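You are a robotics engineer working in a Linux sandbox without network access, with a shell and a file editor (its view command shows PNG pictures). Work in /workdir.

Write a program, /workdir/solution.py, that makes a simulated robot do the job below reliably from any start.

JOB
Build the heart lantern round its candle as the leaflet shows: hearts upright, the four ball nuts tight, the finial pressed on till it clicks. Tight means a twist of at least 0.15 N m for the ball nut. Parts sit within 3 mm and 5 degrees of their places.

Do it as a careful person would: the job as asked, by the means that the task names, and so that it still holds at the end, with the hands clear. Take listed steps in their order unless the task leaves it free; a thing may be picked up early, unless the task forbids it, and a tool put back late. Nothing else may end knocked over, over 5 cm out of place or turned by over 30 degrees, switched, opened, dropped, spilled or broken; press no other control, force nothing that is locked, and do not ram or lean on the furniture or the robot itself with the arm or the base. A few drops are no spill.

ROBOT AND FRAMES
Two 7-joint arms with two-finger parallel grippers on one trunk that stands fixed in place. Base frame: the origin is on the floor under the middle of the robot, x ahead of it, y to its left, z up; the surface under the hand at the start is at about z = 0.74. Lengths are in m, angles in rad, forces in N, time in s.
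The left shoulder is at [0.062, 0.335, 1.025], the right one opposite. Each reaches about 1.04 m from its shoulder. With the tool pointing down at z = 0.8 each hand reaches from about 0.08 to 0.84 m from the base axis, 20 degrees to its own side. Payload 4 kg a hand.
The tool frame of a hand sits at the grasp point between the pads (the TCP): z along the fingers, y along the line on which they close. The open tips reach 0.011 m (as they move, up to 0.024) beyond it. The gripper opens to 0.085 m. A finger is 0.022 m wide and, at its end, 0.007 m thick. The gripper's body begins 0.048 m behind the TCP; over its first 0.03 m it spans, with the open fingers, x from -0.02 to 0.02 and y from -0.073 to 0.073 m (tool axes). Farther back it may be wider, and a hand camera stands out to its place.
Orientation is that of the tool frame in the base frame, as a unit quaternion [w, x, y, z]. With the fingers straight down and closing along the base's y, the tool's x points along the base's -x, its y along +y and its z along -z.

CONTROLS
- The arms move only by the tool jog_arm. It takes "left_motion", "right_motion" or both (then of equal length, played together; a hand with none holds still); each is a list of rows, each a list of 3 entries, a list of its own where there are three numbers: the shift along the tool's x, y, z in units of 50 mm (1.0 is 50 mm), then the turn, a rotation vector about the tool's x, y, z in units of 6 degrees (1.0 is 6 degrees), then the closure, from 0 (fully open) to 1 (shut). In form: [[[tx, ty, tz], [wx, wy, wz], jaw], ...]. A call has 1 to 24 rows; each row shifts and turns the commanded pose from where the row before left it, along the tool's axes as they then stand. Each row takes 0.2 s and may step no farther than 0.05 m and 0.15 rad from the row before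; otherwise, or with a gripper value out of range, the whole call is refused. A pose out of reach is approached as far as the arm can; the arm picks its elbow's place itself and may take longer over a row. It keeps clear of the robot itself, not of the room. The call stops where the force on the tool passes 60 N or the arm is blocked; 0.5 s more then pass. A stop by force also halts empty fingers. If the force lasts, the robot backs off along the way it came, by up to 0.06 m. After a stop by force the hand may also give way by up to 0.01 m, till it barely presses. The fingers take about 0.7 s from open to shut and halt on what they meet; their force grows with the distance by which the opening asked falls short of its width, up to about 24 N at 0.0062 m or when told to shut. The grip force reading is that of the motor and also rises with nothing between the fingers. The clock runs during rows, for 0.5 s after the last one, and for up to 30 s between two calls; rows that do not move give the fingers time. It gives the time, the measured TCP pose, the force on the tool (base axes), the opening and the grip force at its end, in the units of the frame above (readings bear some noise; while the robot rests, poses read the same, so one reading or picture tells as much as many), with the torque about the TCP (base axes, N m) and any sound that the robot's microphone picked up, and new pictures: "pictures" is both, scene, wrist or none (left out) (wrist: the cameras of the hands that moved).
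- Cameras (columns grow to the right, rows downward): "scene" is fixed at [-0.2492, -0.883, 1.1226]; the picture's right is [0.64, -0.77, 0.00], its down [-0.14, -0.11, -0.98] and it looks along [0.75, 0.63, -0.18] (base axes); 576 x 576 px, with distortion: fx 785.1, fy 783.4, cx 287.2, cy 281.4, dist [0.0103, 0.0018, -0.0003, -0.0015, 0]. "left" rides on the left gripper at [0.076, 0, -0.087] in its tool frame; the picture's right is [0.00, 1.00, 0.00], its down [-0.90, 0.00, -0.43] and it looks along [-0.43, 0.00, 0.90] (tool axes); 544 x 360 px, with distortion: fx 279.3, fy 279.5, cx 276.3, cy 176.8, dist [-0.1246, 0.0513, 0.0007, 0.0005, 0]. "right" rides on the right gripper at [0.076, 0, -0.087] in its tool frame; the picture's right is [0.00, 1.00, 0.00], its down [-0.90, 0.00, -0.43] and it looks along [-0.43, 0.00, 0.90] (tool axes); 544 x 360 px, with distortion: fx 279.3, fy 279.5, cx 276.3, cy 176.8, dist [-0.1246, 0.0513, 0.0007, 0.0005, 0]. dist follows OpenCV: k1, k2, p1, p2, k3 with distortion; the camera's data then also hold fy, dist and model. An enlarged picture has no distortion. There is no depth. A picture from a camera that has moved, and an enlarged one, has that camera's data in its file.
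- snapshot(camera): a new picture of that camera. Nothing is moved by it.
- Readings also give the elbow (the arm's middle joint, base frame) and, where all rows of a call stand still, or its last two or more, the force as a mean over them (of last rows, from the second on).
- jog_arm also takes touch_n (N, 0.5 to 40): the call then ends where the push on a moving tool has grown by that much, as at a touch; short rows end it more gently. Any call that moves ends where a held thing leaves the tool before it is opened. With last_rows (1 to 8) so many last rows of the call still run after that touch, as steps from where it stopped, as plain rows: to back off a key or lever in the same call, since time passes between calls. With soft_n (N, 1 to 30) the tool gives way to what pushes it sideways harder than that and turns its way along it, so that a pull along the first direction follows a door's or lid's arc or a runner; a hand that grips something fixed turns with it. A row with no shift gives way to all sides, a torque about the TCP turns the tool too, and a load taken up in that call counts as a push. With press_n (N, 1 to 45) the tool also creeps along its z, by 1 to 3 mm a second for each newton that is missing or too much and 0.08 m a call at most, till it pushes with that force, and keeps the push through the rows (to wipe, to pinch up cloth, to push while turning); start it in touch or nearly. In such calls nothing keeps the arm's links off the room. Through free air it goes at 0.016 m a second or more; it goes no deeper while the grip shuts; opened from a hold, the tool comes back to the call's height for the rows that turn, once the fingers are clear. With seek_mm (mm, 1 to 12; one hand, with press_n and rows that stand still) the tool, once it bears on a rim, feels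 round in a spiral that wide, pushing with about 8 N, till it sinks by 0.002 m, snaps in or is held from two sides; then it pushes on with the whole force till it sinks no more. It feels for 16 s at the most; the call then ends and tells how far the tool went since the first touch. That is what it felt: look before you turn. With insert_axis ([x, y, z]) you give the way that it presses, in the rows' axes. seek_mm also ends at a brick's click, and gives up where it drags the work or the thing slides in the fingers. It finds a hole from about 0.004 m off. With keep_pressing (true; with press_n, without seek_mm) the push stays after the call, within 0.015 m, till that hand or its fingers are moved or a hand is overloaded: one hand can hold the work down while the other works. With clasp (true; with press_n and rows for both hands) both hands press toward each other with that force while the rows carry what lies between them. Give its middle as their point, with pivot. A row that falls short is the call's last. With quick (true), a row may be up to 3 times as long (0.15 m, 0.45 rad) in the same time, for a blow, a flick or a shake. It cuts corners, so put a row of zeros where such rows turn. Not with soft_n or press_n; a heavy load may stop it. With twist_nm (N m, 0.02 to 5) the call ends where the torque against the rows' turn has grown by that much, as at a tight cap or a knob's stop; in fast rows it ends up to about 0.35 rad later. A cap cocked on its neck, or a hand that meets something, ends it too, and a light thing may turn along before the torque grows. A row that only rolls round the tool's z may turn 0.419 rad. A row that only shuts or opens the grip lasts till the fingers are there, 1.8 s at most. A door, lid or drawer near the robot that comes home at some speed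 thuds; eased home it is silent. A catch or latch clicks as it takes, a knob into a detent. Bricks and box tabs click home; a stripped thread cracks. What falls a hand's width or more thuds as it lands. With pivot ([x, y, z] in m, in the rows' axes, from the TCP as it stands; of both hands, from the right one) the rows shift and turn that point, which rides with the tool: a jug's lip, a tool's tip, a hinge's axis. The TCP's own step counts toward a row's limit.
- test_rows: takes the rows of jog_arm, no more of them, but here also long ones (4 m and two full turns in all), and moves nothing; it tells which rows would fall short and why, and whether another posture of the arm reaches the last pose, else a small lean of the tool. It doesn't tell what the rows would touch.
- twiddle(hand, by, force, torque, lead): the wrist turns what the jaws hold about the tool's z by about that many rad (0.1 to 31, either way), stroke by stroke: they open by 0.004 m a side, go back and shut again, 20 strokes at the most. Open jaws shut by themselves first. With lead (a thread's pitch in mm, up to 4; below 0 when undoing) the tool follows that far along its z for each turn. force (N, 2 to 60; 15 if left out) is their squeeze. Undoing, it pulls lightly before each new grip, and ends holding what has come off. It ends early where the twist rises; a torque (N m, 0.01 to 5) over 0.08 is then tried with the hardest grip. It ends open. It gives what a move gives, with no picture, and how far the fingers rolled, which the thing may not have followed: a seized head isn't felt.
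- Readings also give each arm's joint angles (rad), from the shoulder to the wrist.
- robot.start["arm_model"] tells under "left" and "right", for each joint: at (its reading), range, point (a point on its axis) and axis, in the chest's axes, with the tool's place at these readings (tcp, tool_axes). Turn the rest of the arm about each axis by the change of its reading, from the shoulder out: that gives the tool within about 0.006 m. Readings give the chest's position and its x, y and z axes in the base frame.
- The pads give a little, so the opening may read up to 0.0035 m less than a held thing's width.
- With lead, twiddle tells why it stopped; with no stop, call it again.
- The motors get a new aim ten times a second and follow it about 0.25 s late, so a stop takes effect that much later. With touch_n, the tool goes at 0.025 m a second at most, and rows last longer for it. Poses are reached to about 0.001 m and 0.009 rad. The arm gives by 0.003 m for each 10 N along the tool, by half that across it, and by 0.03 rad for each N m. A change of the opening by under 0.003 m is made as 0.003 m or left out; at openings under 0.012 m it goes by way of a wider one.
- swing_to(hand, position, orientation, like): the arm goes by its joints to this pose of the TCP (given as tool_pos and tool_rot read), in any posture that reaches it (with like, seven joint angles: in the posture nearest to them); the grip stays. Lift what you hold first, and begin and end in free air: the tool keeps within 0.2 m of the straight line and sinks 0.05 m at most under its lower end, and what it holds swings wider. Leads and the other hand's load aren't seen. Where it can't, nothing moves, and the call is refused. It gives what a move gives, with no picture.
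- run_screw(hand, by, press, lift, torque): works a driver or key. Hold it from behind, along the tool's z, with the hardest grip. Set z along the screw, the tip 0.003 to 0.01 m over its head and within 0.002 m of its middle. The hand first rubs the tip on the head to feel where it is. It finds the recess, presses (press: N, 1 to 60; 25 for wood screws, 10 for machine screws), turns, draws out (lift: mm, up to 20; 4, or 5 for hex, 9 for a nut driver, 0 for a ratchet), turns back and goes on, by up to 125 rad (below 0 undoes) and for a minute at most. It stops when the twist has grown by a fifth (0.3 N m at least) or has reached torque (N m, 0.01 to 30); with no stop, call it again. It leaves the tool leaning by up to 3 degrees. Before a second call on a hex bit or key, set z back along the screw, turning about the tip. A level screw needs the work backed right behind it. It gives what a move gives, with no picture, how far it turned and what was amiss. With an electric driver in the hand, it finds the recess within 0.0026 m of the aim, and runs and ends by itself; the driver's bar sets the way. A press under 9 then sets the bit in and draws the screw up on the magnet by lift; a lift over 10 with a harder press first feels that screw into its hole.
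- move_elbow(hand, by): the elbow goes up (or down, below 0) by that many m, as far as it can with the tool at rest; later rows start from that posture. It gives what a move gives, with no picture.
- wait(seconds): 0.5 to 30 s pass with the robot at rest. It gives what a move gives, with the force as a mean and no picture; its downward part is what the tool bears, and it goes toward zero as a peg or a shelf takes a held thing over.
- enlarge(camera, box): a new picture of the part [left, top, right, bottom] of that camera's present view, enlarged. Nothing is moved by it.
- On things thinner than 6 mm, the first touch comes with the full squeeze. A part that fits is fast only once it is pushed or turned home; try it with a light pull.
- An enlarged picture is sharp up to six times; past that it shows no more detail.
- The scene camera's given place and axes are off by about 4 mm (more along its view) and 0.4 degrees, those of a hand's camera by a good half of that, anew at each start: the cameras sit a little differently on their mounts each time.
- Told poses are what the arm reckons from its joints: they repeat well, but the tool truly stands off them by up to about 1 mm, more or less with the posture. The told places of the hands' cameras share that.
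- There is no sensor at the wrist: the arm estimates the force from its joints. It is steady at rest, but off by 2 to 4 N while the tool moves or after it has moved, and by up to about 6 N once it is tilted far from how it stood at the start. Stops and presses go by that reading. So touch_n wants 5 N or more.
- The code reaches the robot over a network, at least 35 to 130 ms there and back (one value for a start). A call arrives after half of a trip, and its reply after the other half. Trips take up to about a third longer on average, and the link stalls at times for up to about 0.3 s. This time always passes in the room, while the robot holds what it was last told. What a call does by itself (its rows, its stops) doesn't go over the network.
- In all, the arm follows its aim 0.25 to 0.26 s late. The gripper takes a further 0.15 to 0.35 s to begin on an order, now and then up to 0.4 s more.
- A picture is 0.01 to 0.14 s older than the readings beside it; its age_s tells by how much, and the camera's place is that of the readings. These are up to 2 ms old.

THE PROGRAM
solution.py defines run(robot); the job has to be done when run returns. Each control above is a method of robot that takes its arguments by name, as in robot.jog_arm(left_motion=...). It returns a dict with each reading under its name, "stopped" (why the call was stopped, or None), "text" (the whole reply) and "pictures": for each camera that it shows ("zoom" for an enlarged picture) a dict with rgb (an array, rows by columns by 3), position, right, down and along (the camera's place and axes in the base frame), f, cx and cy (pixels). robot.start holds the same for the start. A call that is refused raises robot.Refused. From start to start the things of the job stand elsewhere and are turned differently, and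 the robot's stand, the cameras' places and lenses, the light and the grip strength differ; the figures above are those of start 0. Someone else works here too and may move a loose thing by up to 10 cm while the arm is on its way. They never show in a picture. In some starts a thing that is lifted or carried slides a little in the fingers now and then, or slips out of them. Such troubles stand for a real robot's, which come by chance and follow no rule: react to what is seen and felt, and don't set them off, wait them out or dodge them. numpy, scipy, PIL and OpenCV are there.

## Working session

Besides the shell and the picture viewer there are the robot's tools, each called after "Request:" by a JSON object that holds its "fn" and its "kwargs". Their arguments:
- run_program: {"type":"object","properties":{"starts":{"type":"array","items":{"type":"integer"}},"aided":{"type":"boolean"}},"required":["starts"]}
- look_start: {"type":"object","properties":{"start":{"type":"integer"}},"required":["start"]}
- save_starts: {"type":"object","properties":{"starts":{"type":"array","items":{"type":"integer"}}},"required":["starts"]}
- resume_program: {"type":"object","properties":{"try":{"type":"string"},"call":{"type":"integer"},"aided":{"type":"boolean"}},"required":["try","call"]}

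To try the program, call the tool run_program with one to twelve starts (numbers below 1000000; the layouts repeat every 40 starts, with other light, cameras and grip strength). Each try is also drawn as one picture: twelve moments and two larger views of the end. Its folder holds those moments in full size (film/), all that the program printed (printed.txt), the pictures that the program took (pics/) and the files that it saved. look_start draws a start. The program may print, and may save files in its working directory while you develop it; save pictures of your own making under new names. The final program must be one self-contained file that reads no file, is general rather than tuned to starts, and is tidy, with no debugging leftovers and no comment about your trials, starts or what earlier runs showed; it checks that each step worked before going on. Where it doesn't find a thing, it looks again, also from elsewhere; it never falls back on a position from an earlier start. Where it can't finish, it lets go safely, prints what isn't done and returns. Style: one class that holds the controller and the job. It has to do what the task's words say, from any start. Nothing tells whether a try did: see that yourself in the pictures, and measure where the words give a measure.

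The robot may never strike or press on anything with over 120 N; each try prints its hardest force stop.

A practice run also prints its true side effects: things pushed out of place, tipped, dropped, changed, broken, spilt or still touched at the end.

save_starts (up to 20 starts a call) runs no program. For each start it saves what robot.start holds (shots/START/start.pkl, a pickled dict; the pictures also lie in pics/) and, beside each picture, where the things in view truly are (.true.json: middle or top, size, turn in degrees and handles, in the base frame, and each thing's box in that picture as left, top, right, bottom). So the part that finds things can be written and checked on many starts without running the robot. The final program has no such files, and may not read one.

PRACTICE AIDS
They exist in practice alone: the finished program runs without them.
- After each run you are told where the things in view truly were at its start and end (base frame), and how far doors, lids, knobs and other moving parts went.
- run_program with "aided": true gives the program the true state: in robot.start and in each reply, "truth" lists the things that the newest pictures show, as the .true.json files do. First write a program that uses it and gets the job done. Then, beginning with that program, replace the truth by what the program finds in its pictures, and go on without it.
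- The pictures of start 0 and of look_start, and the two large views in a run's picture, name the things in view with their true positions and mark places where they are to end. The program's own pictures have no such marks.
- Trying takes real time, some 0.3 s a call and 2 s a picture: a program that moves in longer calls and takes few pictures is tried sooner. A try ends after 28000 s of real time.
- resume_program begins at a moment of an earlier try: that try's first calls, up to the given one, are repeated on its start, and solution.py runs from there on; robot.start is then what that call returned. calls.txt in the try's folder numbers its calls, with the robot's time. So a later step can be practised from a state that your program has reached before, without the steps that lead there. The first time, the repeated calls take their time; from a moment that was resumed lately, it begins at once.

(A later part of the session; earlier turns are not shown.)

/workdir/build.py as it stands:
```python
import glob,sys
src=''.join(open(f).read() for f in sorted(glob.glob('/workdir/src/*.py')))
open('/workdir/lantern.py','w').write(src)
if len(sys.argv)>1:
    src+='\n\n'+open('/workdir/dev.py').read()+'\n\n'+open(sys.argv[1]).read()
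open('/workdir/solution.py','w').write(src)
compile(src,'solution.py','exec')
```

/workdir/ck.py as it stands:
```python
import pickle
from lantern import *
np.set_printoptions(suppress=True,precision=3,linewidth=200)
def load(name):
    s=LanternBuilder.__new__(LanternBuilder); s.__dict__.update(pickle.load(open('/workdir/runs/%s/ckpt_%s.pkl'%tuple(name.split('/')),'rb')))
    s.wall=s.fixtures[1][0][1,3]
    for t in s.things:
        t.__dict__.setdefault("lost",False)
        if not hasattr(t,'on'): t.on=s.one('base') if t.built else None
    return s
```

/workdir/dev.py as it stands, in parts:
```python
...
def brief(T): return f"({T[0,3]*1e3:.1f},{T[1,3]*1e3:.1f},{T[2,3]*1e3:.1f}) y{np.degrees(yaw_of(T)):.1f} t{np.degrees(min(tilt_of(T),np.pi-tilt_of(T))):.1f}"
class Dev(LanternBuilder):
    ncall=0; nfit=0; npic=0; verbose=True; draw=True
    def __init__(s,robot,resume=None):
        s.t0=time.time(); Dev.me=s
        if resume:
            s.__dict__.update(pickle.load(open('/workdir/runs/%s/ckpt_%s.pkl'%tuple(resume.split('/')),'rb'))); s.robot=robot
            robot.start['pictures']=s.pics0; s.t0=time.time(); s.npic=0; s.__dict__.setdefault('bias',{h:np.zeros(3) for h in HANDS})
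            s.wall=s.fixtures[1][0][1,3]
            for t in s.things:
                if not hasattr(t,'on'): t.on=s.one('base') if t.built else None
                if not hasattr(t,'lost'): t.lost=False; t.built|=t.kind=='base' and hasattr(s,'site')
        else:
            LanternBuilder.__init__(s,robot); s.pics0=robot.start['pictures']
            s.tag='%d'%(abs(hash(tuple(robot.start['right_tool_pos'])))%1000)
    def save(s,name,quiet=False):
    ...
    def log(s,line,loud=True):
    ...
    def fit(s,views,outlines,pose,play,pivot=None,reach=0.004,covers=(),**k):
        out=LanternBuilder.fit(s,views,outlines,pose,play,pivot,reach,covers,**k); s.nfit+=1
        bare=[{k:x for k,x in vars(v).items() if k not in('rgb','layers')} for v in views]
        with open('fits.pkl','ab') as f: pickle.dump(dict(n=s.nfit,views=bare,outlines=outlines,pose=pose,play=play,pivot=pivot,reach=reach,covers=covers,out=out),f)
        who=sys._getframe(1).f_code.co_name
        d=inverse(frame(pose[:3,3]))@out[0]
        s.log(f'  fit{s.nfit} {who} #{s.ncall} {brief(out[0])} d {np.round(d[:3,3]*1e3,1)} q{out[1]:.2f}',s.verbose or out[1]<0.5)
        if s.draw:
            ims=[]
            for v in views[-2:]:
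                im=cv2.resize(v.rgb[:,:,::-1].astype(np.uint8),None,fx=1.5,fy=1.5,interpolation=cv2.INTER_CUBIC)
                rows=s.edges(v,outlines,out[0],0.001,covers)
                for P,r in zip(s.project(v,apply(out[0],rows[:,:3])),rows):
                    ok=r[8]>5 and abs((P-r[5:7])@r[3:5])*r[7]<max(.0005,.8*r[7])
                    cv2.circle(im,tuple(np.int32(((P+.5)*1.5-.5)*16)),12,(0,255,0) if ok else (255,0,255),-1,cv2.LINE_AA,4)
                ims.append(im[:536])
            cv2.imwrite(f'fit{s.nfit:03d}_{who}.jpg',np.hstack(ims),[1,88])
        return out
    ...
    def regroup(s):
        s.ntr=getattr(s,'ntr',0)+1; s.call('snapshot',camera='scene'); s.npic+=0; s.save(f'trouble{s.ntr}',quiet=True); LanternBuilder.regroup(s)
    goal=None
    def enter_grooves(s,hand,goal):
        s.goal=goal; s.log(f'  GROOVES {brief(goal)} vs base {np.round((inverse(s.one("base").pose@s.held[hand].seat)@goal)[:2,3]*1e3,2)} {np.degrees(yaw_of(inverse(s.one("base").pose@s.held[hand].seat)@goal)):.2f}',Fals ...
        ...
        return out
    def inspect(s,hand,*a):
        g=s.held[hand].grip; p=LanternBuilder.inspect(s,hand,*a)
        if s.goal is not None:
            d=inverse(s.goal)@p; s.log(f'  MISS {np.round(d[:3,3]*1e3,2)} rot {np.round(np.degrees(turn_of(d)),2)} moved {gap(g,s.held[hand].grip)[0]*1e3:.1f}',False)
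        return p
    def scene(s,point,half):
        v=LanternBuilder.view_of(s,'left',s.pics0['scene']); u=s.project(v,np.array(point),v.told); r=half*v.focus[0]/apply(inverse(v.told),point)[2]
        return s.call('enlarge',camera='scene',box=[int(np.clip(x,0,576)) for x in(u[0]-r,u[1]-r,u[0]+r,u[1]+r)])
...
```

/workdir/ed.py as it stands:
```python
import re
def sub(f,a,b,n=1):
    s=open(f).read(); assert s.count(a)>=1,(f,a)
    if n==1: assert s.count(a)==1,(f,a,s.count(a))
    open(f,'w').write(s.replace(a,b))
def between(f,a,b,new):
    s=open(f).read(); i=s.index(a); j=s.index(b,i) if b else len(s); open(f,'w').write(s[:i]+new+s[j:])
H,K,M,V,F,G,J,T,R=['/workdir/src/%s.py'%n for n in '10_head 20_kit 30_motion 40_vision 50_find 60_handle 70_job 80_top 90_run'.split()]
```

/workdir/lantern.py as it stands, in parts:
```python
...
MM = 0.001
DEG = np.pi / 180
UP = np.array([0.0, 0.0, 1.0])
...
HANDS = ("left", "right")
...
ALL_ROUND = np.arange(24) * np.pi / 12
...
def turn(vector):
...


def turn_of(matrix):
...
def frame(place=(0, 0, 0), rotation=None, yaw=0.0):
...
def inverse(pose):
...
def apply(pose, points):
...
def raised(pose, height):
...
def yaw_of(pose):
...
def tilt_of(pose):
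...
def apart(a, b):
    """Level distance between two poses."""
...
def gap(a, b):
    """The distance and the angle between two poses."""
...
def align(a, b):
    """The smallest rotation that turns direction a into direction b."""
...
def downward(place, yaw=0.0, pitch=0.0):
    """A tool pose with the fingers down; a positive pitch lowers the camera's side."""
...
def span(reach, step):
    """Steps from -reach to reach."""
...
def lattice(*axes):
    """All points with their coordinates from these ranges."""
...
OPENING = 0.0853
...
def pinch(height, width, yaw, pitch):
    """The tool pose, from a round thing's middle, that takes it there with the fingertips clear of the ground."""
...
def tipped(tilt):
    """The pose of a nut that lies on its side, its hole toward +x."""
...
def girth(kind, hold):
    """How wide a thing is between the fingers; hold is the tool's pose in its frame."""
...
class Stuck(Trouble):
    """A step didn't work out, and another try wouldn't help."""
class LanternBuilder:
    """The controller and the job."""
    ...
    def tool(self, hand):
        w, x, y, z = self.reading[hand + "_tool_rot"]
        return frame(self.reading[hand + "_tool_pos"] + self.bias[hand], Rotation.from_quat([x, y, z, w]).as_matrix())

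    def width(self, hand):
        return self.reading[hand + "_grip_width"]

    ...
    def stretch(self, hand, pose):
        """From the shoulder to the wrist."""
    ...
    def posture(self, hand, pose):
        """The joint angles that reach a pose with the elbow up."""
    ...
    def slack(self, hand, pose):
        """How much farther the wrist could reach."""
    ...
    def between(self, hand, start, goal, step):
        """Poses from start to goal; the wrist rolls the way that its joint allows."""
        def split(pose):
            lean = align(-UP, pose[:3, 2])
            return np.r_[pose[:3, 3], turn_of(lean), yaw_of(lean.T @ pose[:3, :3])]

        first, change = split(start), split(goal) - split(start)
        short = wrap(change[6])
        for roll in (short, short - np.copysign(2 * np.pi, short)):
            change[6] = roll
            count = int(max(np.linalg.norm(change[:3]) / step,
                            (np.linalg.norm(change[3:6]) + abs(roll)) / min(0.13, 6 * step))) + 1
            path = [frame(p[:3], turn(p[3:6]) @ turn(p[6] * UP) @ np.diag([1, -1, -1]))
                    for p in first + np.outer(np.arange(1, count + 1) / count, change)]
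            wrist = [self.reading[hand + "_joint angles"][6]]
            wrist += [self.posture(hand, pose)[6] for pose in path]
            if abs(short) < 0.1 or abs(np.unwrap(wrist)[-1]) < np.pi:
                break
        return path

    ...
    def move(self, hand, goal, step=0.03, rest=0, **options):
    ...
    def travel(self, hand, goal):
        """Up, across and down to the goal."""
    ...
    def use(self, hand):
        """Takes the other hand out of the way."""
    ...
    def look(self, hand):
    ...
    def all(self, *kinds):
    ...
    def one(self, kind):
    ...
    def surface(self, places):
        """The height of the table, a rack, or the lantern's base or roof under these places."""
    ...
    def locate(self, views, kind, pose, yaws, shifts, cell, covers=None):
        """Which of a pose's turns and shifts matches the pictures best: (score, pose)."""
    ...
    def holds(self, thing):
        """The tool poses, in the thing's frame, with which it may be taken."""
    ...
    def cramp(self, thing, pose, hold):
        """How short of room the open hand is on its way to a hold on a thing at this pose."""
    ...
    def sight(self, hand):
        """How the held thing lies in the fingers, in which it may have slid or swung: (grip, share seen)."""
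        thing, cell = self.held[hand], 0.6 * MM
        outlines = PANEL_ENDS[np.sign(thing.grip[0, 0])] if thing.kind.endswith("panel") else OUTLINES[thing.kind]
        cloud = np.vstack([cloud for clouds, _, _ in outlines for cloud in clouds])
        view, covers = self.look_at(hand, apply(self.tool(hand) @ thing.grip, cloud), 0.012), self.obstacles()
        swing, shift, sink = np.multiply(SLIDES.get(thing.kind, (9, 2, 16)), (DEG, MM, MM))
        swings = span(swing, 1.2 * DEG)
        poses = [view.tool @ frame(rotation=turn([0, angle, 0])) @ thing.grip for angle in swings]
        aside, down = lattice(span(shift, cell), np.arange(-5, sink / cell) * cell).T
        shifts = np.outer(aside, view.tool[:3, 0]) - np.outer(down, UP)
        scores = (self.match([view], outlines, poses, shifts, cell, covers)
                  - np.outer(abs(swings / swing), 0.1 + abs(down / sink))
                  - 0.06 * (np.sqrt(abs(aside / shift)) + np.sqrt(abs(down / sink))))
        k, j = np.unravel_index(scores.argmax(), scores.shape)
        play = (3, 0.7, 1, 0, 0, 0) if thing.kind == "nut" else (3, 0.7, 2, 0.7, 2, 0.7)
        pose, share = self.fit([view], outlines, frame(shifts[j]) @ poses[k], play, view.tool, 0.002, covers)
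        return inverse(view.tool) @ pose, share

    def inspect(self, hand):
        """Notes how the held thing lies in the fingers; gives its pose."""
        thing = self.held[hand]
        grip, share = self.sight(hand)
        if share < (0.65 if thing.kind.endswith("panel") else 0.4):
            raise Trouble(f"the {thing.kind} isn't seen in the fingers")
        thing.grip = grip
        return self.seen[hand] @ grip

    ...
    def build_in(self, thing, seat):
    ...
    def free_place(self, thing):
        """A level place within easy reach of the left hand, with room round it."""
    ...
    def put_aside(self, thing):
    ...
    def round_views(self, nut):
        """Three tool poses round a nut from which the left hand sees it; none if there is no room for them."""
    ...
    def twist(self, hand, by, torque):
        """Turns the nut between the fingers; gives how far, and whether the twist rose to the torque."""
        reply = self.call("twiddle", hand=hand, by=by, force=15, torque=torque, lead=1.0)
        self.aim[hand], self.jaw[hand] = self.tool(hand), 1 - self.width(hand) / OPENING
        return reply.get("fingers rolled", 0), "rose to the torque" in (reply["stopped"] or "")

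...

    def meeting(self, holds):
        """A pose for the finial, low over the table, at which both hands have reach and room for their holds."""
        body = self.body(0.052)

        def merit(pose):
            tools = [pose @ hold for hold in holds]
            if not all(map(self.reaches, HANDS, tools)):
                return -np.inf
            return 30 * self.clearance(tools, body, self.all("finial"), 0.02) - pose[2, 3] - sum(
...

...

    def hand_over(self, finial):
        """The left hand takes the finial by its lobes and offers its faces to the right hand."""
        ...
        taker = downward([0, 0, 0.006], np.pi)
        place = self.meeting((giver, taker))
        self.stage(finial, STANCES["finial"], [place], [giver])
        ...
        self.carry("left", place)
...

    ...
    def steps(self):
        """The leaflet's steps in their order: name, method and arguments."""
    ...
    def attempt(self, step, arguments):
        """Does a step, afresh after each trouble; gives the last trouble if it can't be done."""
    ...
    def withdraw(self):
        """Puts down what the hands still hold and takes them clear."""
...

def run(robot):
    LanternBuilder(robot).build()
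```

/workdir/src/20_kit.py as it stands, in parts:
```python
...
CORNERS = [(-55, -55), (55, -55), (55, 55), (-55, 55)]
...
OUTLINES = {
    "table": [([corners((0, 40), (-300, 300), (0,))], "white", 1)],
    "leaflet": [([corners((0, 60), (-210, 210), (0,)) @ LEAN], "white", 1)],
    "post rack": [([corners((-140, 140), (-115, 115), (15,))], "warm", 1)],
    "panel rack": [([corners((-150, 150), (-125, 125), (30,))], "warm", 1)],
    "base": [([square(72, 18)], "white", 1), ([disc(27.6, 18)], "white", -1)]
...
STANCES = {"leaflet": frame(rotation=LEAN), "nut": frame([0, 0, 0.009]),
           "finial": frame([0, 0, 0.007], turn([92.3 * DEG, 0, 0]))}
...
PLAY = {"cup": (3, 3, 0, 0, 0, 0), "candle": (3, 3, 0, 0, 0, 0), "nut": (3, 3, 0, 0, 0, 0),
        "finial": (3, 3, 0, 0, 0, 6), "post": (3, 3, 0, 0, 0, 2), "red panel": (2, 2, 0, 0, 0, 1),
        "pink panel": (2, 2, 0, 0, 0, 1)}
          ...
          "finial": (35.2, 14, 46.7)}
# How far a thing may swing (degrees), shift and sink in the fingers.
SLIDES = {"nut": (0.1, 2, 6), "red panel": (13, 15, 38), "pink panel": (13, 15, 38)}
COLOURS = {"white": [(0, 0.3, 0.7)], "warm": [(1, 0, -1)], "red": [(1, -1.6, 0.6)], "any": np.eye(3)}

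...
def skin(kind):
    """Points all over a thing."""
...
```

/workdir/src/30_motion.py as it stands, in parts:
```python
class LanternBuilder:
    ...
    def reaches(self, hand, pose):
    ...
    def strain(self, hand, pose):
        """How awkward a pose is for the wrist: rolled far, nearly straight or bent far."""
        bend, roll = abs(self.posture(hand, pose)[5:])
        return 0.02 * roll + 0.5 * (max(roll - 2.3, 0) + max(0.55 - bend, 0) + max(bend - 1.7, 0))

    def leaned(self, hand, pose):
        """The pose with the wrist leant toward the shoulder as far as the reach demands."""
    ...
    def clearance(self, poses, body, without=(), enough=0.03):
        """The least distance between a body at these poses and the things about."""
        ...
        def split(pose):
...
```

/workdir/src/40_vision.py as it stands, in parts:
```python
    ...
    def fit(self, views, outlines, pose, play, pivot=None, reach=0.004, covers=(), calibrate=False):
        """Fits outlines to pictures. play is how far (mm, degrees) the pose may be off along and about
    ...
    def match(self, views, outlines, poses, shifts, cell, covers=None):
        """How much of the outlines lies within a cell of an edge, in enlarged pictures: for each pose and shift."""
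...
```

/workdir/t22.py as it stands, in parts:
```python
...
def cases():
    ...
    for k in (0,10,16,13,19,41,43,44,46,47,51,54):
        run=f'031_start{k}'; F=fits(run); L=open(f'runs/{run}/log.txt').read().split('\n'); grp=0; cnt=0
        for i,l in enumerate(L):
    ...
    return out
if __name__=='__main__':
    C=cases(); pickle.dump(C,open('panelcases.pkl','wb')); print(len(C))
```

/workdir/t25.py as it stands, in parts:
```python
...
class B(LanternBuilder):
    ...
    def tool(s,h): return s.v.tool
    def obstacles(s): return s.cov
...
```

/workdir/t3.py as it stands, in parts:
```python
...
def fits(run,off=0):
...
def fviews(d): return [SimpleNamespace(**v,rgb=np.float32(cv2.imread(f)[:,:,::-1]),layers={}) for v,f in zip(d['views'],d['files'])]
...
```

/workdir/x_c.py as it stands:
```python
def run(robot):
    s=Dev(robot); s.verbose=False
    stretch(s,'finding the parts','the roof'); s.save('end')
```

```bash
cd /workdir && cat > e2.py <<'EOF'
from ed import *
between(K,'# How far a thing may swing','COLOURS = {','''# How far a thing may swing (degrees), shift and sink in the fingers.
SLIDES = {"nut": (0, 3, 6), "red panel": (13, 1.2, 38), "pink panel": (13, 1.2, 38)}
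''')
between(G,'        swing, shift, sink = np.mul','        return inverse(view.tool) @ pose, share','''        swing, shift, sink = SLIDES.get(thing.kind, (9, 2.4, 20))
        swings = span(swing * DEG, 1.2 * DEG)
        poses = [view.tool @ frame(rotation=turn([0, angle, 0])) @ thing.grip for angle in swings]
        aside, down = lattice(span(shift * MM, cell), np.arange(-5, sink * MM / cell) * cell).T
        shifts = np.outer(aside, view.tool[:3, 0]) - np.outer(down, UP)
        scores = (self.match([view], outlines, poses, shifts, cell, covers)
                  - np.outer(abs(swings), 0.7 + 300 * abs(down) * (sink < 30)) - 15 * abs(aside) - 50 * abs(down) / sink)
        k, j = np.unravel_index(scores.argmax(), scores.shape)
        play = (shift, 0.7, 2, *np.multiply((0.7, 2, 0.7), swing > 0))
        pose, share = self.fit([view], outlines, frame(shifts[j]) @ poses[k], play, view.tool, 0.002, covers)
''')
EOF
python3 e2.py && python3 build.py && python3 t25.py | cut -c1-130 | grep -E "^ \((0|10|13|16|19|41|43|46),"
```

```text
 (0, 1) *x-0.6 z1.5 s0.1 q1.00|x-0.4 z-0.0 s-0.0 q1.00|x-0.7 z0.6 s-0.0 q0.94|x-0.7 z0.6 s0.0 q0.94|
 (0, 2) *x0.9 z6.6 s0.3 q1.00|x0.6 z6.8 s0.2 q1.00|x0.5 z7.0 s0.2 q1.00|x0.4 z7.9 s0.3 q1.00|x0.4 z7.9 s0.3 q1.00|
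 (0, 3) *x-0.8 z-0.8 s-0.1 q1.00|x-1.0 z0.4 s0.0 q0.92|x-1.2 z-0.5 s-0.2 q1.00|
 (0, 4) *x-0.4 z-0.5 s-0.2 q0.99|x-0.7 z0.5 s-0.2 q0.99|x-0.9 z0.2 s-0.0 q1.00|x-0.7 z0.2 s-0.1 q0.92|x-0.7 z0.5 s-0.1 q1.00|
 (10, 1) *x-0.8 z1.2 s-0.1 q1.00|x-1.0 z1.2 s-0.3 q0.93|x-1.1 z0.4 s-0.4 q0.93|
 (10, 2) *x-0.2 z9.5 s-0.1 q1.00|x-0.3 z9.3 s-0.2 q1.00|x-0.5 z9.3 s-0.2 q1.00|
 (10, 3) *x-1.8 z0.5 s-0.4 q1.00|x-1.9 z0.2 s-0.3 q0.85|x-2.0 z-0.3 s-0.4 q0.89|
 (10, 4) *x-1.6 z4.8 s-0.9 q0.93|x-1.7 z5.0 s-0.9 q1.00|x-1.9 z6.5 s-0.9 q0.97|
 (16, 1) *x0.0 z-0.5 s0.2 q0.90|x0.2 z-2.3 s0.4 q0.92|x-0.3 z-1.7 s-0.2 q0.99|
 (16, 2) *x-3.5 z18.4 s-1.6 q1.00|x-2.9 z11.2 s-2.2 q0.99|x-3.8 z19.0 s-1.7 q0.97|x-3.3 z13.0 s-2.2 q1.00|x-3.9 z15.7 s-2.1 q0.97|
 (13, 1) *x-0.8 z0.6 s-0.0 q1.00|x-3.1 z15.2 s-1.0 q0.70|x-2.7 z12.6 s-0.8 q0.77|x-3.0 z13.8 s-1.0 q0.71|x-2.9 z13.1 s-0.9 q0.72|
 (13, 2) *x-1.2 z6.6 s-0.0 q1.00|x-1.5 z6.9 s-0.1 q1.00|x-1.5 z6.8 s-0.1 q1.00|
 (13, 3) *x-0.0 z9.0 s0.0 q1.00|x-0.2 z10.6 s0.2 q0.94|x-0.4 z11.0 s0.2 q0.92|
 (13, 4) *x-0.9 z-0.6 s0.0 q0.98|x-0.9 z-0.5 s0.1 q1.00|x-1.0 z-0.5 s-0.0 q1.00|
 (19, 1) *x-0.5 z0.6 s0.0 q1.00|x-0.5 z-0.1 s-0.2 q0.97|x-0.8 z0.6 s-0.1 q0.92|
 (19, 2) *x-0.9 z2.9 s0.1 q1.00|x-0.9 z2.9 s0.1 q1.00|x-1.1 z3.8 s0.1 q1.00|
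 (41, 2) *x-11.8 z2.9 s-5.6 q0.68|*x-24.6 z2.9 s-11.7 q0.45|*x-8.0 z22.4 s-2.9 q0.56|*x-7.9 z21.9 s-2.9 q0.40|*x-22.1 z8.8 s-10.2 
 (43, 1) *x-1.7 z1.9 s0.0 q0.89|x-1.7 z0.4 s-0.2 q0.93|x-1.8 z0.0 s-0.3 q0.92|
 (43, 2) *x-1.1 z1.8 s-0.1 q0.89|x-1.2 z1.6 s-0.3 q0.96|x1.1 z0.3 s0.8 q0.86|x-1.3 z1.0 s0.0 q0.92|
 (43, 3) *x-0.3 z-2.0 s-0.1 q1.00|x-0.4 z-2.1 s-0.2 q0.93|x-0.8 z-0.0 s-0.2 q0.97|x-0.8 z-0.1 s-0.2 q0.96|x-0.5 z-2.3 s-0.0 q0.92|
 (43, 4) *x-0.5 z-0.1 s-0.2 q0.99|x-0.6 z-0.5 s-0.3 q0.92|x-0.9 z0.4 s-0.3 q0.92|
 (46, 1) *x-1.0 z2.5 s0.1 q1.00|x-1.2 z2.7 s0.0 q1.00|x-1.2 z2.6 s-0.0 q1.00|
 (46, 2) *x-0.3 z31.4 s0.2 q0.92|x-25.7 z28.6 s-13.5 q0.88|x-25.4 z33.2 s-11.3 q0.96|x-25.7 z35.5 s-9.8 q0.83|x-27.2 z34.5 s-11.7 
```

```bash
cd /workdir && cat > e2.py <<'EOF'
from ed import *
between(G,'        pose, share = self.fit([view], outlines, frame(shifts[j]) @ poses[k], play, view.tool','        return inverse(view.tool) @ pose, share','''        still, slid = (self.fit([view], outlines, start, play, view.tool, 0.002, covers)
                       for start in (view.tool @ thing.grip, frame(shifts[j]) @ poses[k]))
        pose, share = still if still[1] > slid[1] - 0.03 else slid
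''')
sub(G,'(0.65 if thing.kind.endswith("panel") else 0.4)','(0.7 if thing.kind.endswith("panel") else 0.4)')
EOF
python3 e2.py && python3 build.py && python3 t25.py | cut -c1-130 | grep -E "^ \((0|10|13|16|19|41|43|46),"; cat > t26.py <<'EOF'
from t3 import *
import ck
np.set_printoptions(suppress=True,precision=1,linewidth=200)
# new panel outline on neighbours seen from the side in the rack
for k in (0,10,13,19,41,43,44,46,47,51,54):
    run=f'031_start{k}'; s=ck.load(run+'/post_4'); F=fits(run)
    L=open(f'runs/{run}/log.txt').read().split('\n'); i=[i for i,l in enumerate(L) if 'locate red panel' in l][0]; n=int(L[i+1].split()[0][3:])
    v=fviews(F[n])[0]; tg=F[n]['pose']
    th=min((t for t in s.all('pink panel')),key=lambda t:apart(t.pose,tg)); cov=s.obstacles([th]); out=[]
    for d in (-.008,0,.008):
        p=th.pose@frame([d,d/3,0]); cell=1.2*MM
        sc,p=s.locate([v],th.kind,p,np.arange(-3,4),lattice(*[span(.012,cell)]*2,[0]),cell,cov)
        p,q=s.fit([v],OUTLINES[th.kind],p,PLAY[th.kind],reach=2.5*cell,covers=cov)
        out.append(f'{(inverse(th.pose)@p)[:2,3]*1e3} {sc:.2f} {q:.2f}')
    print(k,*out,sep=' | ')
EOF
python3 t26.py
```

```text
 (0, 1) *x-0.5 z0.9 s0.1 q1.00|x-0.5 z0.5 s0.0 q1.00|x-0.7 z0.3 s-0.0 q0.94|x-0.6 z0.3 s-0.0 q0.94|
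 (0, 2) *x0.9 z6.6 s0.3 q1.00|x0.6 z6.8 s0.2 q1.00|x0.5 z7.0 s0.2 q1.00|x0.4 z7.9 s0.3 q1.00|x0.4 z7.9 s0.3 q1.00|
 (0, 3) *x-0.8 z-0.8 s-0.1 q1.00|x-1.0 z-0.0 s-0.3 q0.90|x-1.2 z-0.5 s-0.2 q1.00|
 (0, 4) *x-0.5 z-0.2 s-0.1 q0.99|x-0.7 z-0.3 s-0.2 q0.99|x-0.7 z-0.9 s-0.1 q1.00|x-0.7 z-0.4 s-0.3 q0.92|x-0.6 z-0.3 s-0.2 q1.00|
 (10, 1) *x-0.8 z0.3 s-0.2 q1.00|x-0.9 z0.2 s-0.4 q0.96|x-1.0 z-0.1 s-0.4 q0.93|
 (10, 2) *x-0.2 z9.5 s-0.1 q1.00|x-0.3 z9.3 s-0.2 q1.00|x-0.5 z9.3 s-0.2 q1.00|
 (10, 3) *x-1.7 z-0.6 s-0.5 q1.00|x-1.8 z-0.6 s-0.4 q0.86|x-2.0 z-0.3 s-0.4 q0.89|
 (10, 4) *x-1.6 z4.8 s-0.9 q0.93|x-1.7 z5.0 s-0.9 q1.00|x-1.9 z6.5 s-0.9 q0.97|
 (16, 1) *x0.0 z-0.5 s0.2 q0.90|x0.2 z-1.9 s0.4 q0.92|x-0.3 z-1.3 s-0.2 q0.99|
 (16, 2) *x-3.5 z18.4 s-1.6 q1.00|x-2.9 z11.2 s-2.2 q0.99|x-3.8 z19.0 s-1.7 q0.97|x-3.3 z13.0 s-2.2 q1.00|x-3.9 z15.7 s-2.1 q0.97|
 (13, 1) *x-0.8 z0.3 s-0.0 q1.00|x-0.8 z0.1 s-0.1 q0.97|x-0.9 z0.2 s-0.2 q0.97|x-0.9 z-0.1 s-0.2 q1.00|x-1.0 z0.1 s-0.3 q0.99|
 (13, 2) *x-0.7 z2.1 s-0.4 q1.00|x-1.0 z2.7 s-0.5 q1.00|x-1.0 z2.5 s-0.5 q1.00|
 (13, 3) *x-0.0 z9.0 s0.0 q1.00|x-0.2 z10.6 s0.2 q0.94|x-0.4 z11.0 s0.2 q0.92|
 (13, 4) *x-0.9 z-1.1 s-0.0 q0.97|x-0.8 z-1.3 s-0.0 q1.00|x-0.9 z-1.3 s-0.1 q1.00|
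 (19, 1) *x-0.4 z0.0 s-0.1 q1.00|x-0.5 z-0.1 s-0.2 q0.97|x-0.6 z-0.6 s-0.2 q0.93|
 (19, 2) *x-0.7 z1.6 s-0.1 q1.00|x-0.8 z1.7 s-0.1 q1.00|x-0.9 z1.7 s-0.1 q1.00|
 (41, 2) *x-11.8 z2.9 s-5.6 q0.68|*x-24.6 z2.9 s-11.7 q0.45|*x-8.0 z22.4 s-2.9 q0.56|*x-7.4 z-0.1 s-3.7 q0.38|*x-22.1 z8.8 s-10.2 
 (43, 1) *x-1.6 z0.5 s-0.2 q0.89|x-1.7 z0.1 s-0.4 q0.96|x-1.8 z0.0 s-0.3 q0.92|
 (43, 2) *x-1.0 z0.8 s-0.2 q0.89|x-1.1 z0.6 s-0.4 q0.94|x1.0 z1.1 s0.9 q0.87|x-1.3 z1.0 s0.0 q0.92|
 (43, 3) *x-0.4 z-0.8 s-0.0 q1.00|x-0.5 z-0.9 s-0.0 q0.93|x-0.7 z-0.8 s-0.3 q0.97|x-0.8 z-0.9 s-0.3 q0.97|x-0.7 z-1.2 s-0.1 q0.92|
 (43, 4) *x-0.5 z-0.1 s-0.2 q0.99|x-0.6 z-0.5 s-0.3 q0.92|x-0.8 z-0.8 s-0.4 q0.92|
 (46, 1) *x-0.8 z0.7 s-0.1 q1.00|x-0.9 z0.6 s-0.2 q1.00|x-1.0 z0.4 s-0.2 q1.00|
 (46, 2) *x-0.3 z31.4 s0.2 q0.92|x-25.7 z28.6 s-13.5 q0.88|x-25.4 z33.2 s-11.3 q0.96|x-25.7 z35.5 s-9.8 q0.83|x-27.2 z34.5 s-11.7 
0 | [1.  2.8] 0.59 0.76 | [1.  2.8] 0.75 0.76 | [1.  2.8] 0.71 0.76
10 | [0.7 3.8] 0.82 0.78 | [0.7 3.8] 0.72 0.78 | [0.7 3.8] 0.76 0.78
13 | [0.5 5. ] 0.74 0.76 | [0.5 5.1] 0.75 0.76 | [0.5 5. ] 0.74 0.76
19 | [-0.3  3. ] 0.63 0.76 | [-0.3  3. ] 0.76 0.76 | [-0.3  3. ] 0.74 0.76
41 | [0.1 2.8] 0.78 0.75 | [0.1 2.8] 0.75 0.75 | [0.1 2.8] 0.75 0.75
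43 | [-0.2  3.4] 0.78 0.73 | [-0.2  3.4] 0.75 0.73 | [-0.2  3.4] 0.79 0.73
44 | [0.9 4. ] 0.65 0.75 | [0.9 4. ] 0.76 0.75 | [0.9 4. ] 0.72 0.75
46 | [0.4 3.2] 0.84 0.78 | [0.4 3.2] 0.75 0.78 | [0.4 3.2] 0.76 0.78
47 | [1.3 3. ] 0.74 0.76 | [1.3 3. ] 0.75 0.76 | [1.3 3. ] 0.73 0.76
51 | [1.2 2.9] 0.73 0.75 | [1.2 2.9] 0.75 0.75 | [1.2 2.9] 0.74 0.75
54 | [-0.6  2.9] 0.71 0.76 | [-0.6  2.9] 0.75 0.76 | [-0.6  2.9] 0.75 0.76
```

```bash
cd /workdir && python3 - <<'EOF'
from ed import *
D='/workdir/dev.py'
sub(D,"        s.ntr=getattr(s,'ntr',0)+1; s.call","        s.ntr=getattr(s,'ntr',0)+1\n        if s.ntr>s.maxtr or s.reading['t']>s.maxt: raise Stuck('dev cap')\n        s.call")
sub(D,"verbose=True; draw=True","verbose=True; draw=True; maxtr=8; maxt=2500")
sub(D,"            s.wall=s.fixtures[1][0][1,3]\n","            s.wall=s.fixtures[1][0][1,3]; s.__dict__.setdefault('seen',dict(s.aim)); s.ntr=0\n")
sub(D,"        who=sys._getframe(1).f_code.co_name\n","        who=sys._getframe(1).f_code.co_name.replace('<genexpr>','sight')\n")
between(D,"    def inspect(s,hand,*a):","    def scene(",'''    def look(s,hand):
        v=LanternBuilder.look(s,hand)
        if s.goal is not None:
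            d=inverse(s.goal)@v.tool@s.held[hand].grip; s.log(f'  MISS {np.round(d[:3,3]*1e3,2)} rot {np.round(np.degrees(turn_of(d)),2)}',False)
        return v
    def sight(s,hand):
        g=s.held[hand].grip; out=LanternBuilder.sight(s,hand); d=gap(g,out[0])
        s.log(f'  SIGHT #{s.ncall} {s.held[hand].kind} {np.round((out[0]-g)[:3,3]*1e3,1)} {np.degrees(d[1]):.1f}deg q{out[1]:.2f}',d[0]>.005)
        return out
    def examine(s,nut):
        h=LanternBuilder.examine(s,nut); s.log(f'  EXAMINE #{s.ncall} {brief(nut.pose)} tilt {np.degrees(tilt_of(nut.pose)):.0f} h {h*1e3:.1f}',tilt_of(nut.pose)>.1); return h
''')
open('x_c.py','w').write('''def run(robot):
    s=Dev(robot); s.verbose=False
    if stretch(s,'finding the parts','the finial'): s.attempt(s.withdraw,()); print('DONE')
    s.save('end')
''')
EOF
python3 build.py x_c.py && python3 -m pyflakes lantern.py
```

```text
python3.13: No module named pyflakes
```

```bash
cd /workdir && cat > mock.py <<'EOF'
import pickle,sys,traceback
from lantern import *
import ck
def brief(T): return f"({T[0,3]*1e3:.0f},{T[1,3]*1e3:.0f},{T[2,3]*1e3:.0f}) y{np.degrees(yaw_of(T)):.0f} t{np.degrees(min(tilt_of(T),np.pi-tilt_of(T))):.0f}"
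class Mock(LanternBuilder):
    loud=False; want=0
    def __init__(s,name):
        s.__dict__.update(ck.load(name).__dict__); s.robot=SimpleNamespace(Refused=KeyError); s.bias={h:np.zeros(3) for h in HANDS}; s.seen=dict(s.aim); s.P=dict(s.aim); s.rows=0
        for h in HANDS: s.sync(h)
    def sync(s,h):
        P=s.P[h]; s.reading[h+'_tool_pos']=P[:3,3].copy(); x,y,z,w=Rotation.from_matrix(P[:3,:3]).as_quat(); s.reading[h+'_tool_rot']=[w,x,y,z]
        s.reading[h+'_joint angles']=s.posture(h,P); s.reading[h+'_elbow']=s.shoulder[h]+.4*UP
    def call(s,control,**a):
        r={'stopped':None,'heard':'snap' if 'press_n' in a else None}
        if control=='twiddle': r.update({'stopped':'rose to the torque','fingers rolled':a['by']})
        for h in HANDS:
            for t,w,j in a.get(h+'_motion',[]):
                s.P[h]=s.P[h]@frame(np.array(t)*.05,turn(np.array(w)*6*DEG)); s.rows+=1
                q=s.posture(h,s.P[h])
                if s.slack(h,s.P[h])<-.006 or abs(q[5])>2.08 or abs(q[3])>2.5 or abs(q[6])>2.95: print('   !!reach',h,brief(s.P[h]),q.round(2),round(s.slack(h,s.P[h]),3),[f.name for f in traceback.extract_stack()][-6:-2])
                s.reading[h+'_grip_width']=(1-j)*OPENING if j<1 else (girth(s.held[h].kind,inverse(s.held[h].grip)) if s.held[h] else s.want)
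            s.sync(h)
            if s.loud and h+'_motion' in a: print('  ',h[0],brief(s.P[h]),s.posture(h,s.P[h]).round(1))
        return r
    def feel(s,hand,goal,force=8):
        t=s.held[hand]; who=sys._getframe(1).f_code.co_name
        if who=='fit_nut': goal=raised(goal,.008)
        if who=='insert': goal=raised(goal,.006)
        if who=='hand_over': s.want=.013
        s.move(hand,goal); return 0
    def plan(s,hand,thing,goals,holds=None):
        out=LanternBuilder.plan(s,hand,thing,goals,holds)
        if out[1] is not None: s.want=girth(thing.kind,out[1])-.001
        return out
    def spot(s,*a): pass
    def look(s,hand): return SimpleNamespace(tool=s.P[hand])
    def sight(s,hand): s.seen[hand]=s.P[hand]; return s.held[hand].grip,1
    def find_stud(s,hand,seat): return (s.one('base').pose@seat)[:3,3]
    def examine(s,nut):
        if not s.round_views(nut): s.put_aside(nut); print('   aside')
        s.use('left')
        for p in s.round_views(nut): s.travel('left',p)
        if not hasattr(nut,'ex'):
            nut.ex=1
            if s.tilts: t=s.tilts.pop(); nut.pose=frame([*nut.pose[:2,3],s.surface(nut.pose[:3,3])],yaw=np.random.rand()*6)@tipped(t*DEG)
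        return .009
if __name__=='__main__':
    for name in sys.argv[1:]:
        s=Mock(name); s.tilts=[120,160]; print(name)
        for nm,step,*a in s.steps()[13:]:
            try: step(*a)
            except Trouble as e: print('  ',nm,e); break
        else: s.withdraw(); print('  ok',s.rows)
EOF
time python3 mock.py 031_start{0,13,43,47,51,54}/the_roof 2>&1 | cut -c1-220 | head -60
```

```text
031_start0/the_roof
   aside
   aside
   the finial there is no room or reach to take the finial
031_start13/the_roof
   aside
  ok 1981
031_start43/the_roof
  ok 2078
031_start47/the_roof
   !!reach left (645,358,821) y106 t30 [ 0.02  0.67  0.    1.9   1.12  0.13 -2.98] 0.288 ['set_down', 'carry', 'settle', 'travel']
   !!reach left (645,359,821) y110 t30 [-0.01  0.67  0.    1.91  1.04  0.06 -2.96] 0.292 ['set_down', 'carry', 'settle', 'travel']
   !!reach left (645,358,821) y106 t30 [ 0.02  0.67  0.    1.9   1.12  0.13 -2.98] 0.288 ['set_down', 'carry', 'settle', 'travel']
   !!reach left (645,359,821) y110 t30 [-0.01  0.67  0.    1.91  1.04  0.06 -2.96] 0.292 ['set_down', 'carry', 'settle', 'travel']
  ok 1963
031_start51/the_roof
   aside
   the finial there is no room or reach to take the finial
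031_start54/the_roof
   aside
  ok 2029
real	0m53.869s
user	0m53.607s
sys	0m0.198s
```

```bash
cd /workdir && cat > t27.py <<'EOF'
from mock import *
for name in ('031_start0/the_roof','031_start51/the_roof'):
    s=Mock(name); s.tilts=[]
    for k,n in enumerate(s.all('nut')): s.build_in(n,frame([*np.array(CORNERS[k])*MM,.165]))
    f=s.one('finial'); print(name,brief(f.pose),'front',s.front,[(t.kind,brief(t.pose)) for t in s.all('post rack','base')])
    giver = frame(rotation=STANCES["finial"][:3, :3].T) @ pinch(0.007, 0.035, -np.pi / 2, 0)
    taker = downward([0, 0, 0.006], np.pi)
    place = s.meeting((giver, taker)); print(brief(place),[(s.reaches(h,place@x),s.posture(h,place@x).round(2)) for h,x in zip(HANDS,(giver,taker))])
    print(s.cramp(f,place,giver), s.reaches('left',raised(place@giver,.02)))
    fp=s.free_place(f); print(brief(fp)); here=f.pose
    ms=[]
    for f.pose in [here]+[fp@frame(yaw=y)@STANCES['finial'] for y in ALL_ROUND]: ms.append(s.plan('left',f,[place],[giver])[0])
    f.pose=here; print(np.round(ms,2))
    goals=[fp@frame(yaw=y)@STANCES['finial'] for y,m in zip(ALL_ROUND,ms[1:]) if m>max(ms)-.03]
    for h in HANDS: print(h,s.plan(h,f,goals)[0],s.plan(h,f,[fp@frame(yaw=y)@STANCES['finial'] for y in ALL_ROUND])[0])
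    for hold in s.holds(f):
        if s.reaches('left',f.pose@hold): print(brief(f.pose@hold),round(s.cramp(f,f.pose,hold),2),end='; ')
    print()
EOF
python3 t27.py
```

```text
031_start0/the_roof (555,260,762) y-90 t88 front 0.4450000000000005 [('post rack', '(658,299,740) y-13 t0'), ('base', '(525,0,740) y0 t0')]
(575,240,830) y0 t45 [(np.True_, array([-0.28,  0.89,  0.  ,  1.54, -0.87,  1.18, -0.75])), (np.True_, array([ 0.6 ,  1.05,  0.  ,  1.13, -1.03,  0.75,  0.12]))]
inf True
(555,270,755) y0 t0
[-inf -inf -inf -inf -inf -inf -inf -inf -inf -inf -inf -inf -inf -inf -inf -inf -inf -inf -inf -inf -inf -inf -inf -inf -inf]
left -inf -1.0616339444971152
right -inf -1.70825838115003
(559,260,782) y-0 t30 0.0; (558,260,782) y-0 t24 0.0; (557,260,782) y-0 t18 0.0; (559,260,782) y-0 t12 0.0; (557,260,781) y-0 t6 0.0; (555,260,780) y-0 t0 0.0; (553,260,781) y-0 t6 0.0; (551,260,782) y-0 t12 0.0; (571,263,781) y90 t30 0.0; (571,262,781) y90 t24 0.0; (571,262,781) y90 t18 0.0; (571,263,781) y90 t12 0.0; (571,262,780) y90 t6 0.0; (571,260,779) y90 t0 0.0; (571,258,780) y90 t6 0.0; (571,257,781) y90 t12 0.0; (571,258,781) y90 t18 0.0; (571,258,781) y90 t24 0.0; (571,257,781) y90 t30 0.0; (571,257,781) y-90 t30 0.17; (571,258,781) y-90 t24 0.0; (571,258,781) y-90 t18 0.0; (571,257,781) y-90 t12 0.0; (571,258,780) y-90 t6 0.0; (571,260,779) y-90 t0 0.0; (571,262,780) y-90 t6 0.0; (571,263,781) y-90 t12 0.0; (571,262,781) y-90 t18 0.0; (571,262,781) y-90 t24 0.0; (571,263,781) y-90 t30 0.0; 
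031_start51/the_roof (736,-65,747) y-30 t88 front 0.4450000000000005 [('post rack', '(619,241,740) y5 t0'), ('base', '(527,-0,740) y-1 t0')]
(575,180,910) y0 t35 [(np.True_, array([-0.23,  0.82,  0.  ,  1.54, -1.01,  1.32, -0.79])), (np.True_, array([ 0.58,  0.88,  0.  ,  1.09, -0.65,  0.92, -0.24]))]
inf True
(535,270,755) y0 t0
[-inf -inf -inf -inf -inf -inf -inf -inf -inf -inf -inf -inf -inf -inf -inf -inf -inf -inf -inf -inf -inf -inf -inf -inf -inf]
left -inf -1.852162982292894
right -inf -1.4937929331119435
(741,-50,766) y-30 t12 0.0; (742,-51,766) y-30 t18 0.0; (742,-50,766) y-30 t24 0.0; (741,-50,766) y-30 t30 0.0; 
```

```bash
cd /workdir
cat > e2.py <<'EOF'
from ed import *
between(T,'    def meeting(','    def hand_over(','''    def meeting(self, thing, holds):
        """A pose for a thing, low over the table, at which both hands have reach and room for their holds."""
        across = holds[1][:3, 2] - holds[0][:3, 2]
        level, options = align(across, [0, 1, 0]), []
        for y, z, roll, pitch in product(span(0.24, 0.06), (0.84, 0.88, 0.93, 1.0, 1.06), (-0.17, 0, 0.17), ALL_ROUND):
            pose = frame(rotation=turn([roll, 0, 0]) @ turn([0, pitch, 0]) @ level)
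            pose[:3, 3] = [max(self.front + 0.13, 0.52), y, z] - apply(pose, holds[1][:3, 3])
            tools = [pose @ hold for hold in holds]
            if max(tool[2, 2] for tool in tools) < 0.1 and all(map(self.reaches, HANDS, tools)):
                options.append((2 * z + 0.2 * abs(roll) + sum(tool[2, 2] for tool in tools) / 4
                                + sum(map(self.strain, HANDS, tools)), pose))
        for _, pose in sorted(options, key=lambda option: option[0]):
            if (self.clearance([pose], skin(thing.kind), [thing]) > 0.02
                    and not any(self.cramp(thing, pose, hold) for hold in holds)):
                return pose
        raise Stuck(f"there is no room to hand over the {thing.kind}")

''')
sub(T,"self.meeting((giver, taker))","self.meeting(finial, (giver, taker))")
sub(M,'''        bend, roll = abs(self.posture(hand, pose)[5:])
        return 0.02 * roll + 0.5 * (max(roll - 2.3, 0) + max(0.55 - bend, 0) + max(bend - 1.7, 0))
''','''        bend, roll = abs(self.posture(hand, pose)[5:])
        least = min(bend, self.posture(hand, raised(pose, 0.08))[5] + 0.1)
        return 0.02 * roll + 0.5 * (max(roll - 2.3, 0) + max(0.55 - least, 0) + max(bend - 1.7, 0))
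''')
EOF
python3 e2.py && python3 build.py && sed -i 's/^    def spot(s,\*a): pass/    def spot(s,*a): pass\n    def meeting(s,t,h):\n        p=LanternBuilder.meeting(s,t,h); print("   meet",*[brief(p@x) for x in h]); return p/' mock.py && time python3 mock.py 031_start{0,13,43,47,51,54}/the_roof 028_start{5,11,12,14,17}/the_roof 2>&1 | cut -c1-200 | head -60
```

```text
031_start0/the_roof
   aside
   aside
   meet (575,-224,891) y90 t36 (575,-240,880) y-0 t56
  ok 2031
031_start13/the_roof
   aside
   meet (577,-224,891) y90 t36 (577,-240,880) y-0 t56
  ok 2025
031_start43/the_roof
   meet (525,257,848) y90 t46 (525,240,840) y-0 t46
  ok 2022
031_start47/the_roof
   !!reach left (645,358,821) y106 t30 [ 0.02  0.67  0.    1.9   1.12  0.13 -2.98] 0.288 ['set_down', 'carry', 'settle', 'travel']
   !!reach left (645,359,821) y110 t30 [-0.01  0.67  0.    1.91  1.04  0.06 -2.96] 0.292 ['set_down', 'carry', 'settle', 'travel']
   !!reach left (645,358,821) y106 t30 [ 0.02  0.67  0.    1.9   1.12  0.13 -2.98] 0.288 ['set_down', 'carry', 'settle', 'travel']
   !!reach left (645,359,821) y110 t30 [-0.01  0.67  0.    1.91  1.04  0.06 -2.96] 0.292 ['set_down', 'carry', 'settle', 'travel']
   meet (525,257,848) y90 t46 (525,240,840) y-0 t46
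  ok 1957
031_start51/the_roof
   aside
   meet (575,-224,891) y90 t36 (575,-240,880) y-0 t56
  ok 2075
031_start54/the_roof
   aside
   meet (579,257,848) y90 t46 (579,240,840) y-0 t46
  ok 2028
028_start5/the_roof
   aside
   aside
   meet (527,-224,891) y90 t36 (527,-240,880) y-0 t56
  ok 2086
028_start11/the_roof
   aside
   meet (579,-224,891) y90 t36 (579,-240,880) y-0 t56
  ok 2156
028_start12/the_roof
   aside
   aside
   aside
   meet (520,197,938) y90 t46 (520,180,930) y-0 t46
  ok 1935
028_start14/the_roof
   aside
   aside
   aside
   meet (581,256,850) y115 t44 (577,240,840) y6 t62
   !!reach left (598,286,1048) y115 t44 [-0.21  0.98  0.    0.56 -0.64  2.08 -1.8 ] 0.017 ['fit_finial', 'use', 'park', 'travel']
   !!reach left (598,286,1080) y115 t44 [-0.21  1.    0.    0.42 -0.69  2.18 -1.89] 0.005 ['fit_finial', 'use', 'park', 'travel']
   !!reach left (598,286,1080) y115 t44 [-0.21  1.    0.    0.42 -0.69  2.18 -1.89] 0.005 ['fit_finial', 'use', 'park', 'travel']
   !!reach left (591,291,1080) y109 t42 [-0.21  0.94  0.    0.51 -0.64  2.13 -1.76] 0.012 ['fit_finial', 'use', 'park', 'travel']
   !!reach left (584,295,1080) y103 t40 [-0.21  0.89  0.    0.59 -0.59  2.09 -1.63] 0.02 ['fit_finial', 'use', 'park', 'travel']
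  ok 2124
028_start17/the_roof
   meet (527,-224,891) y90 t36 (527,-240,880) y-0 t56
  ok 1935
real	1m55.959s
user	1m54.985s
sys	0m0.313s
```

```bash
cd /workdir && python3 build.py x_c.py
```

```text
(no output)
```

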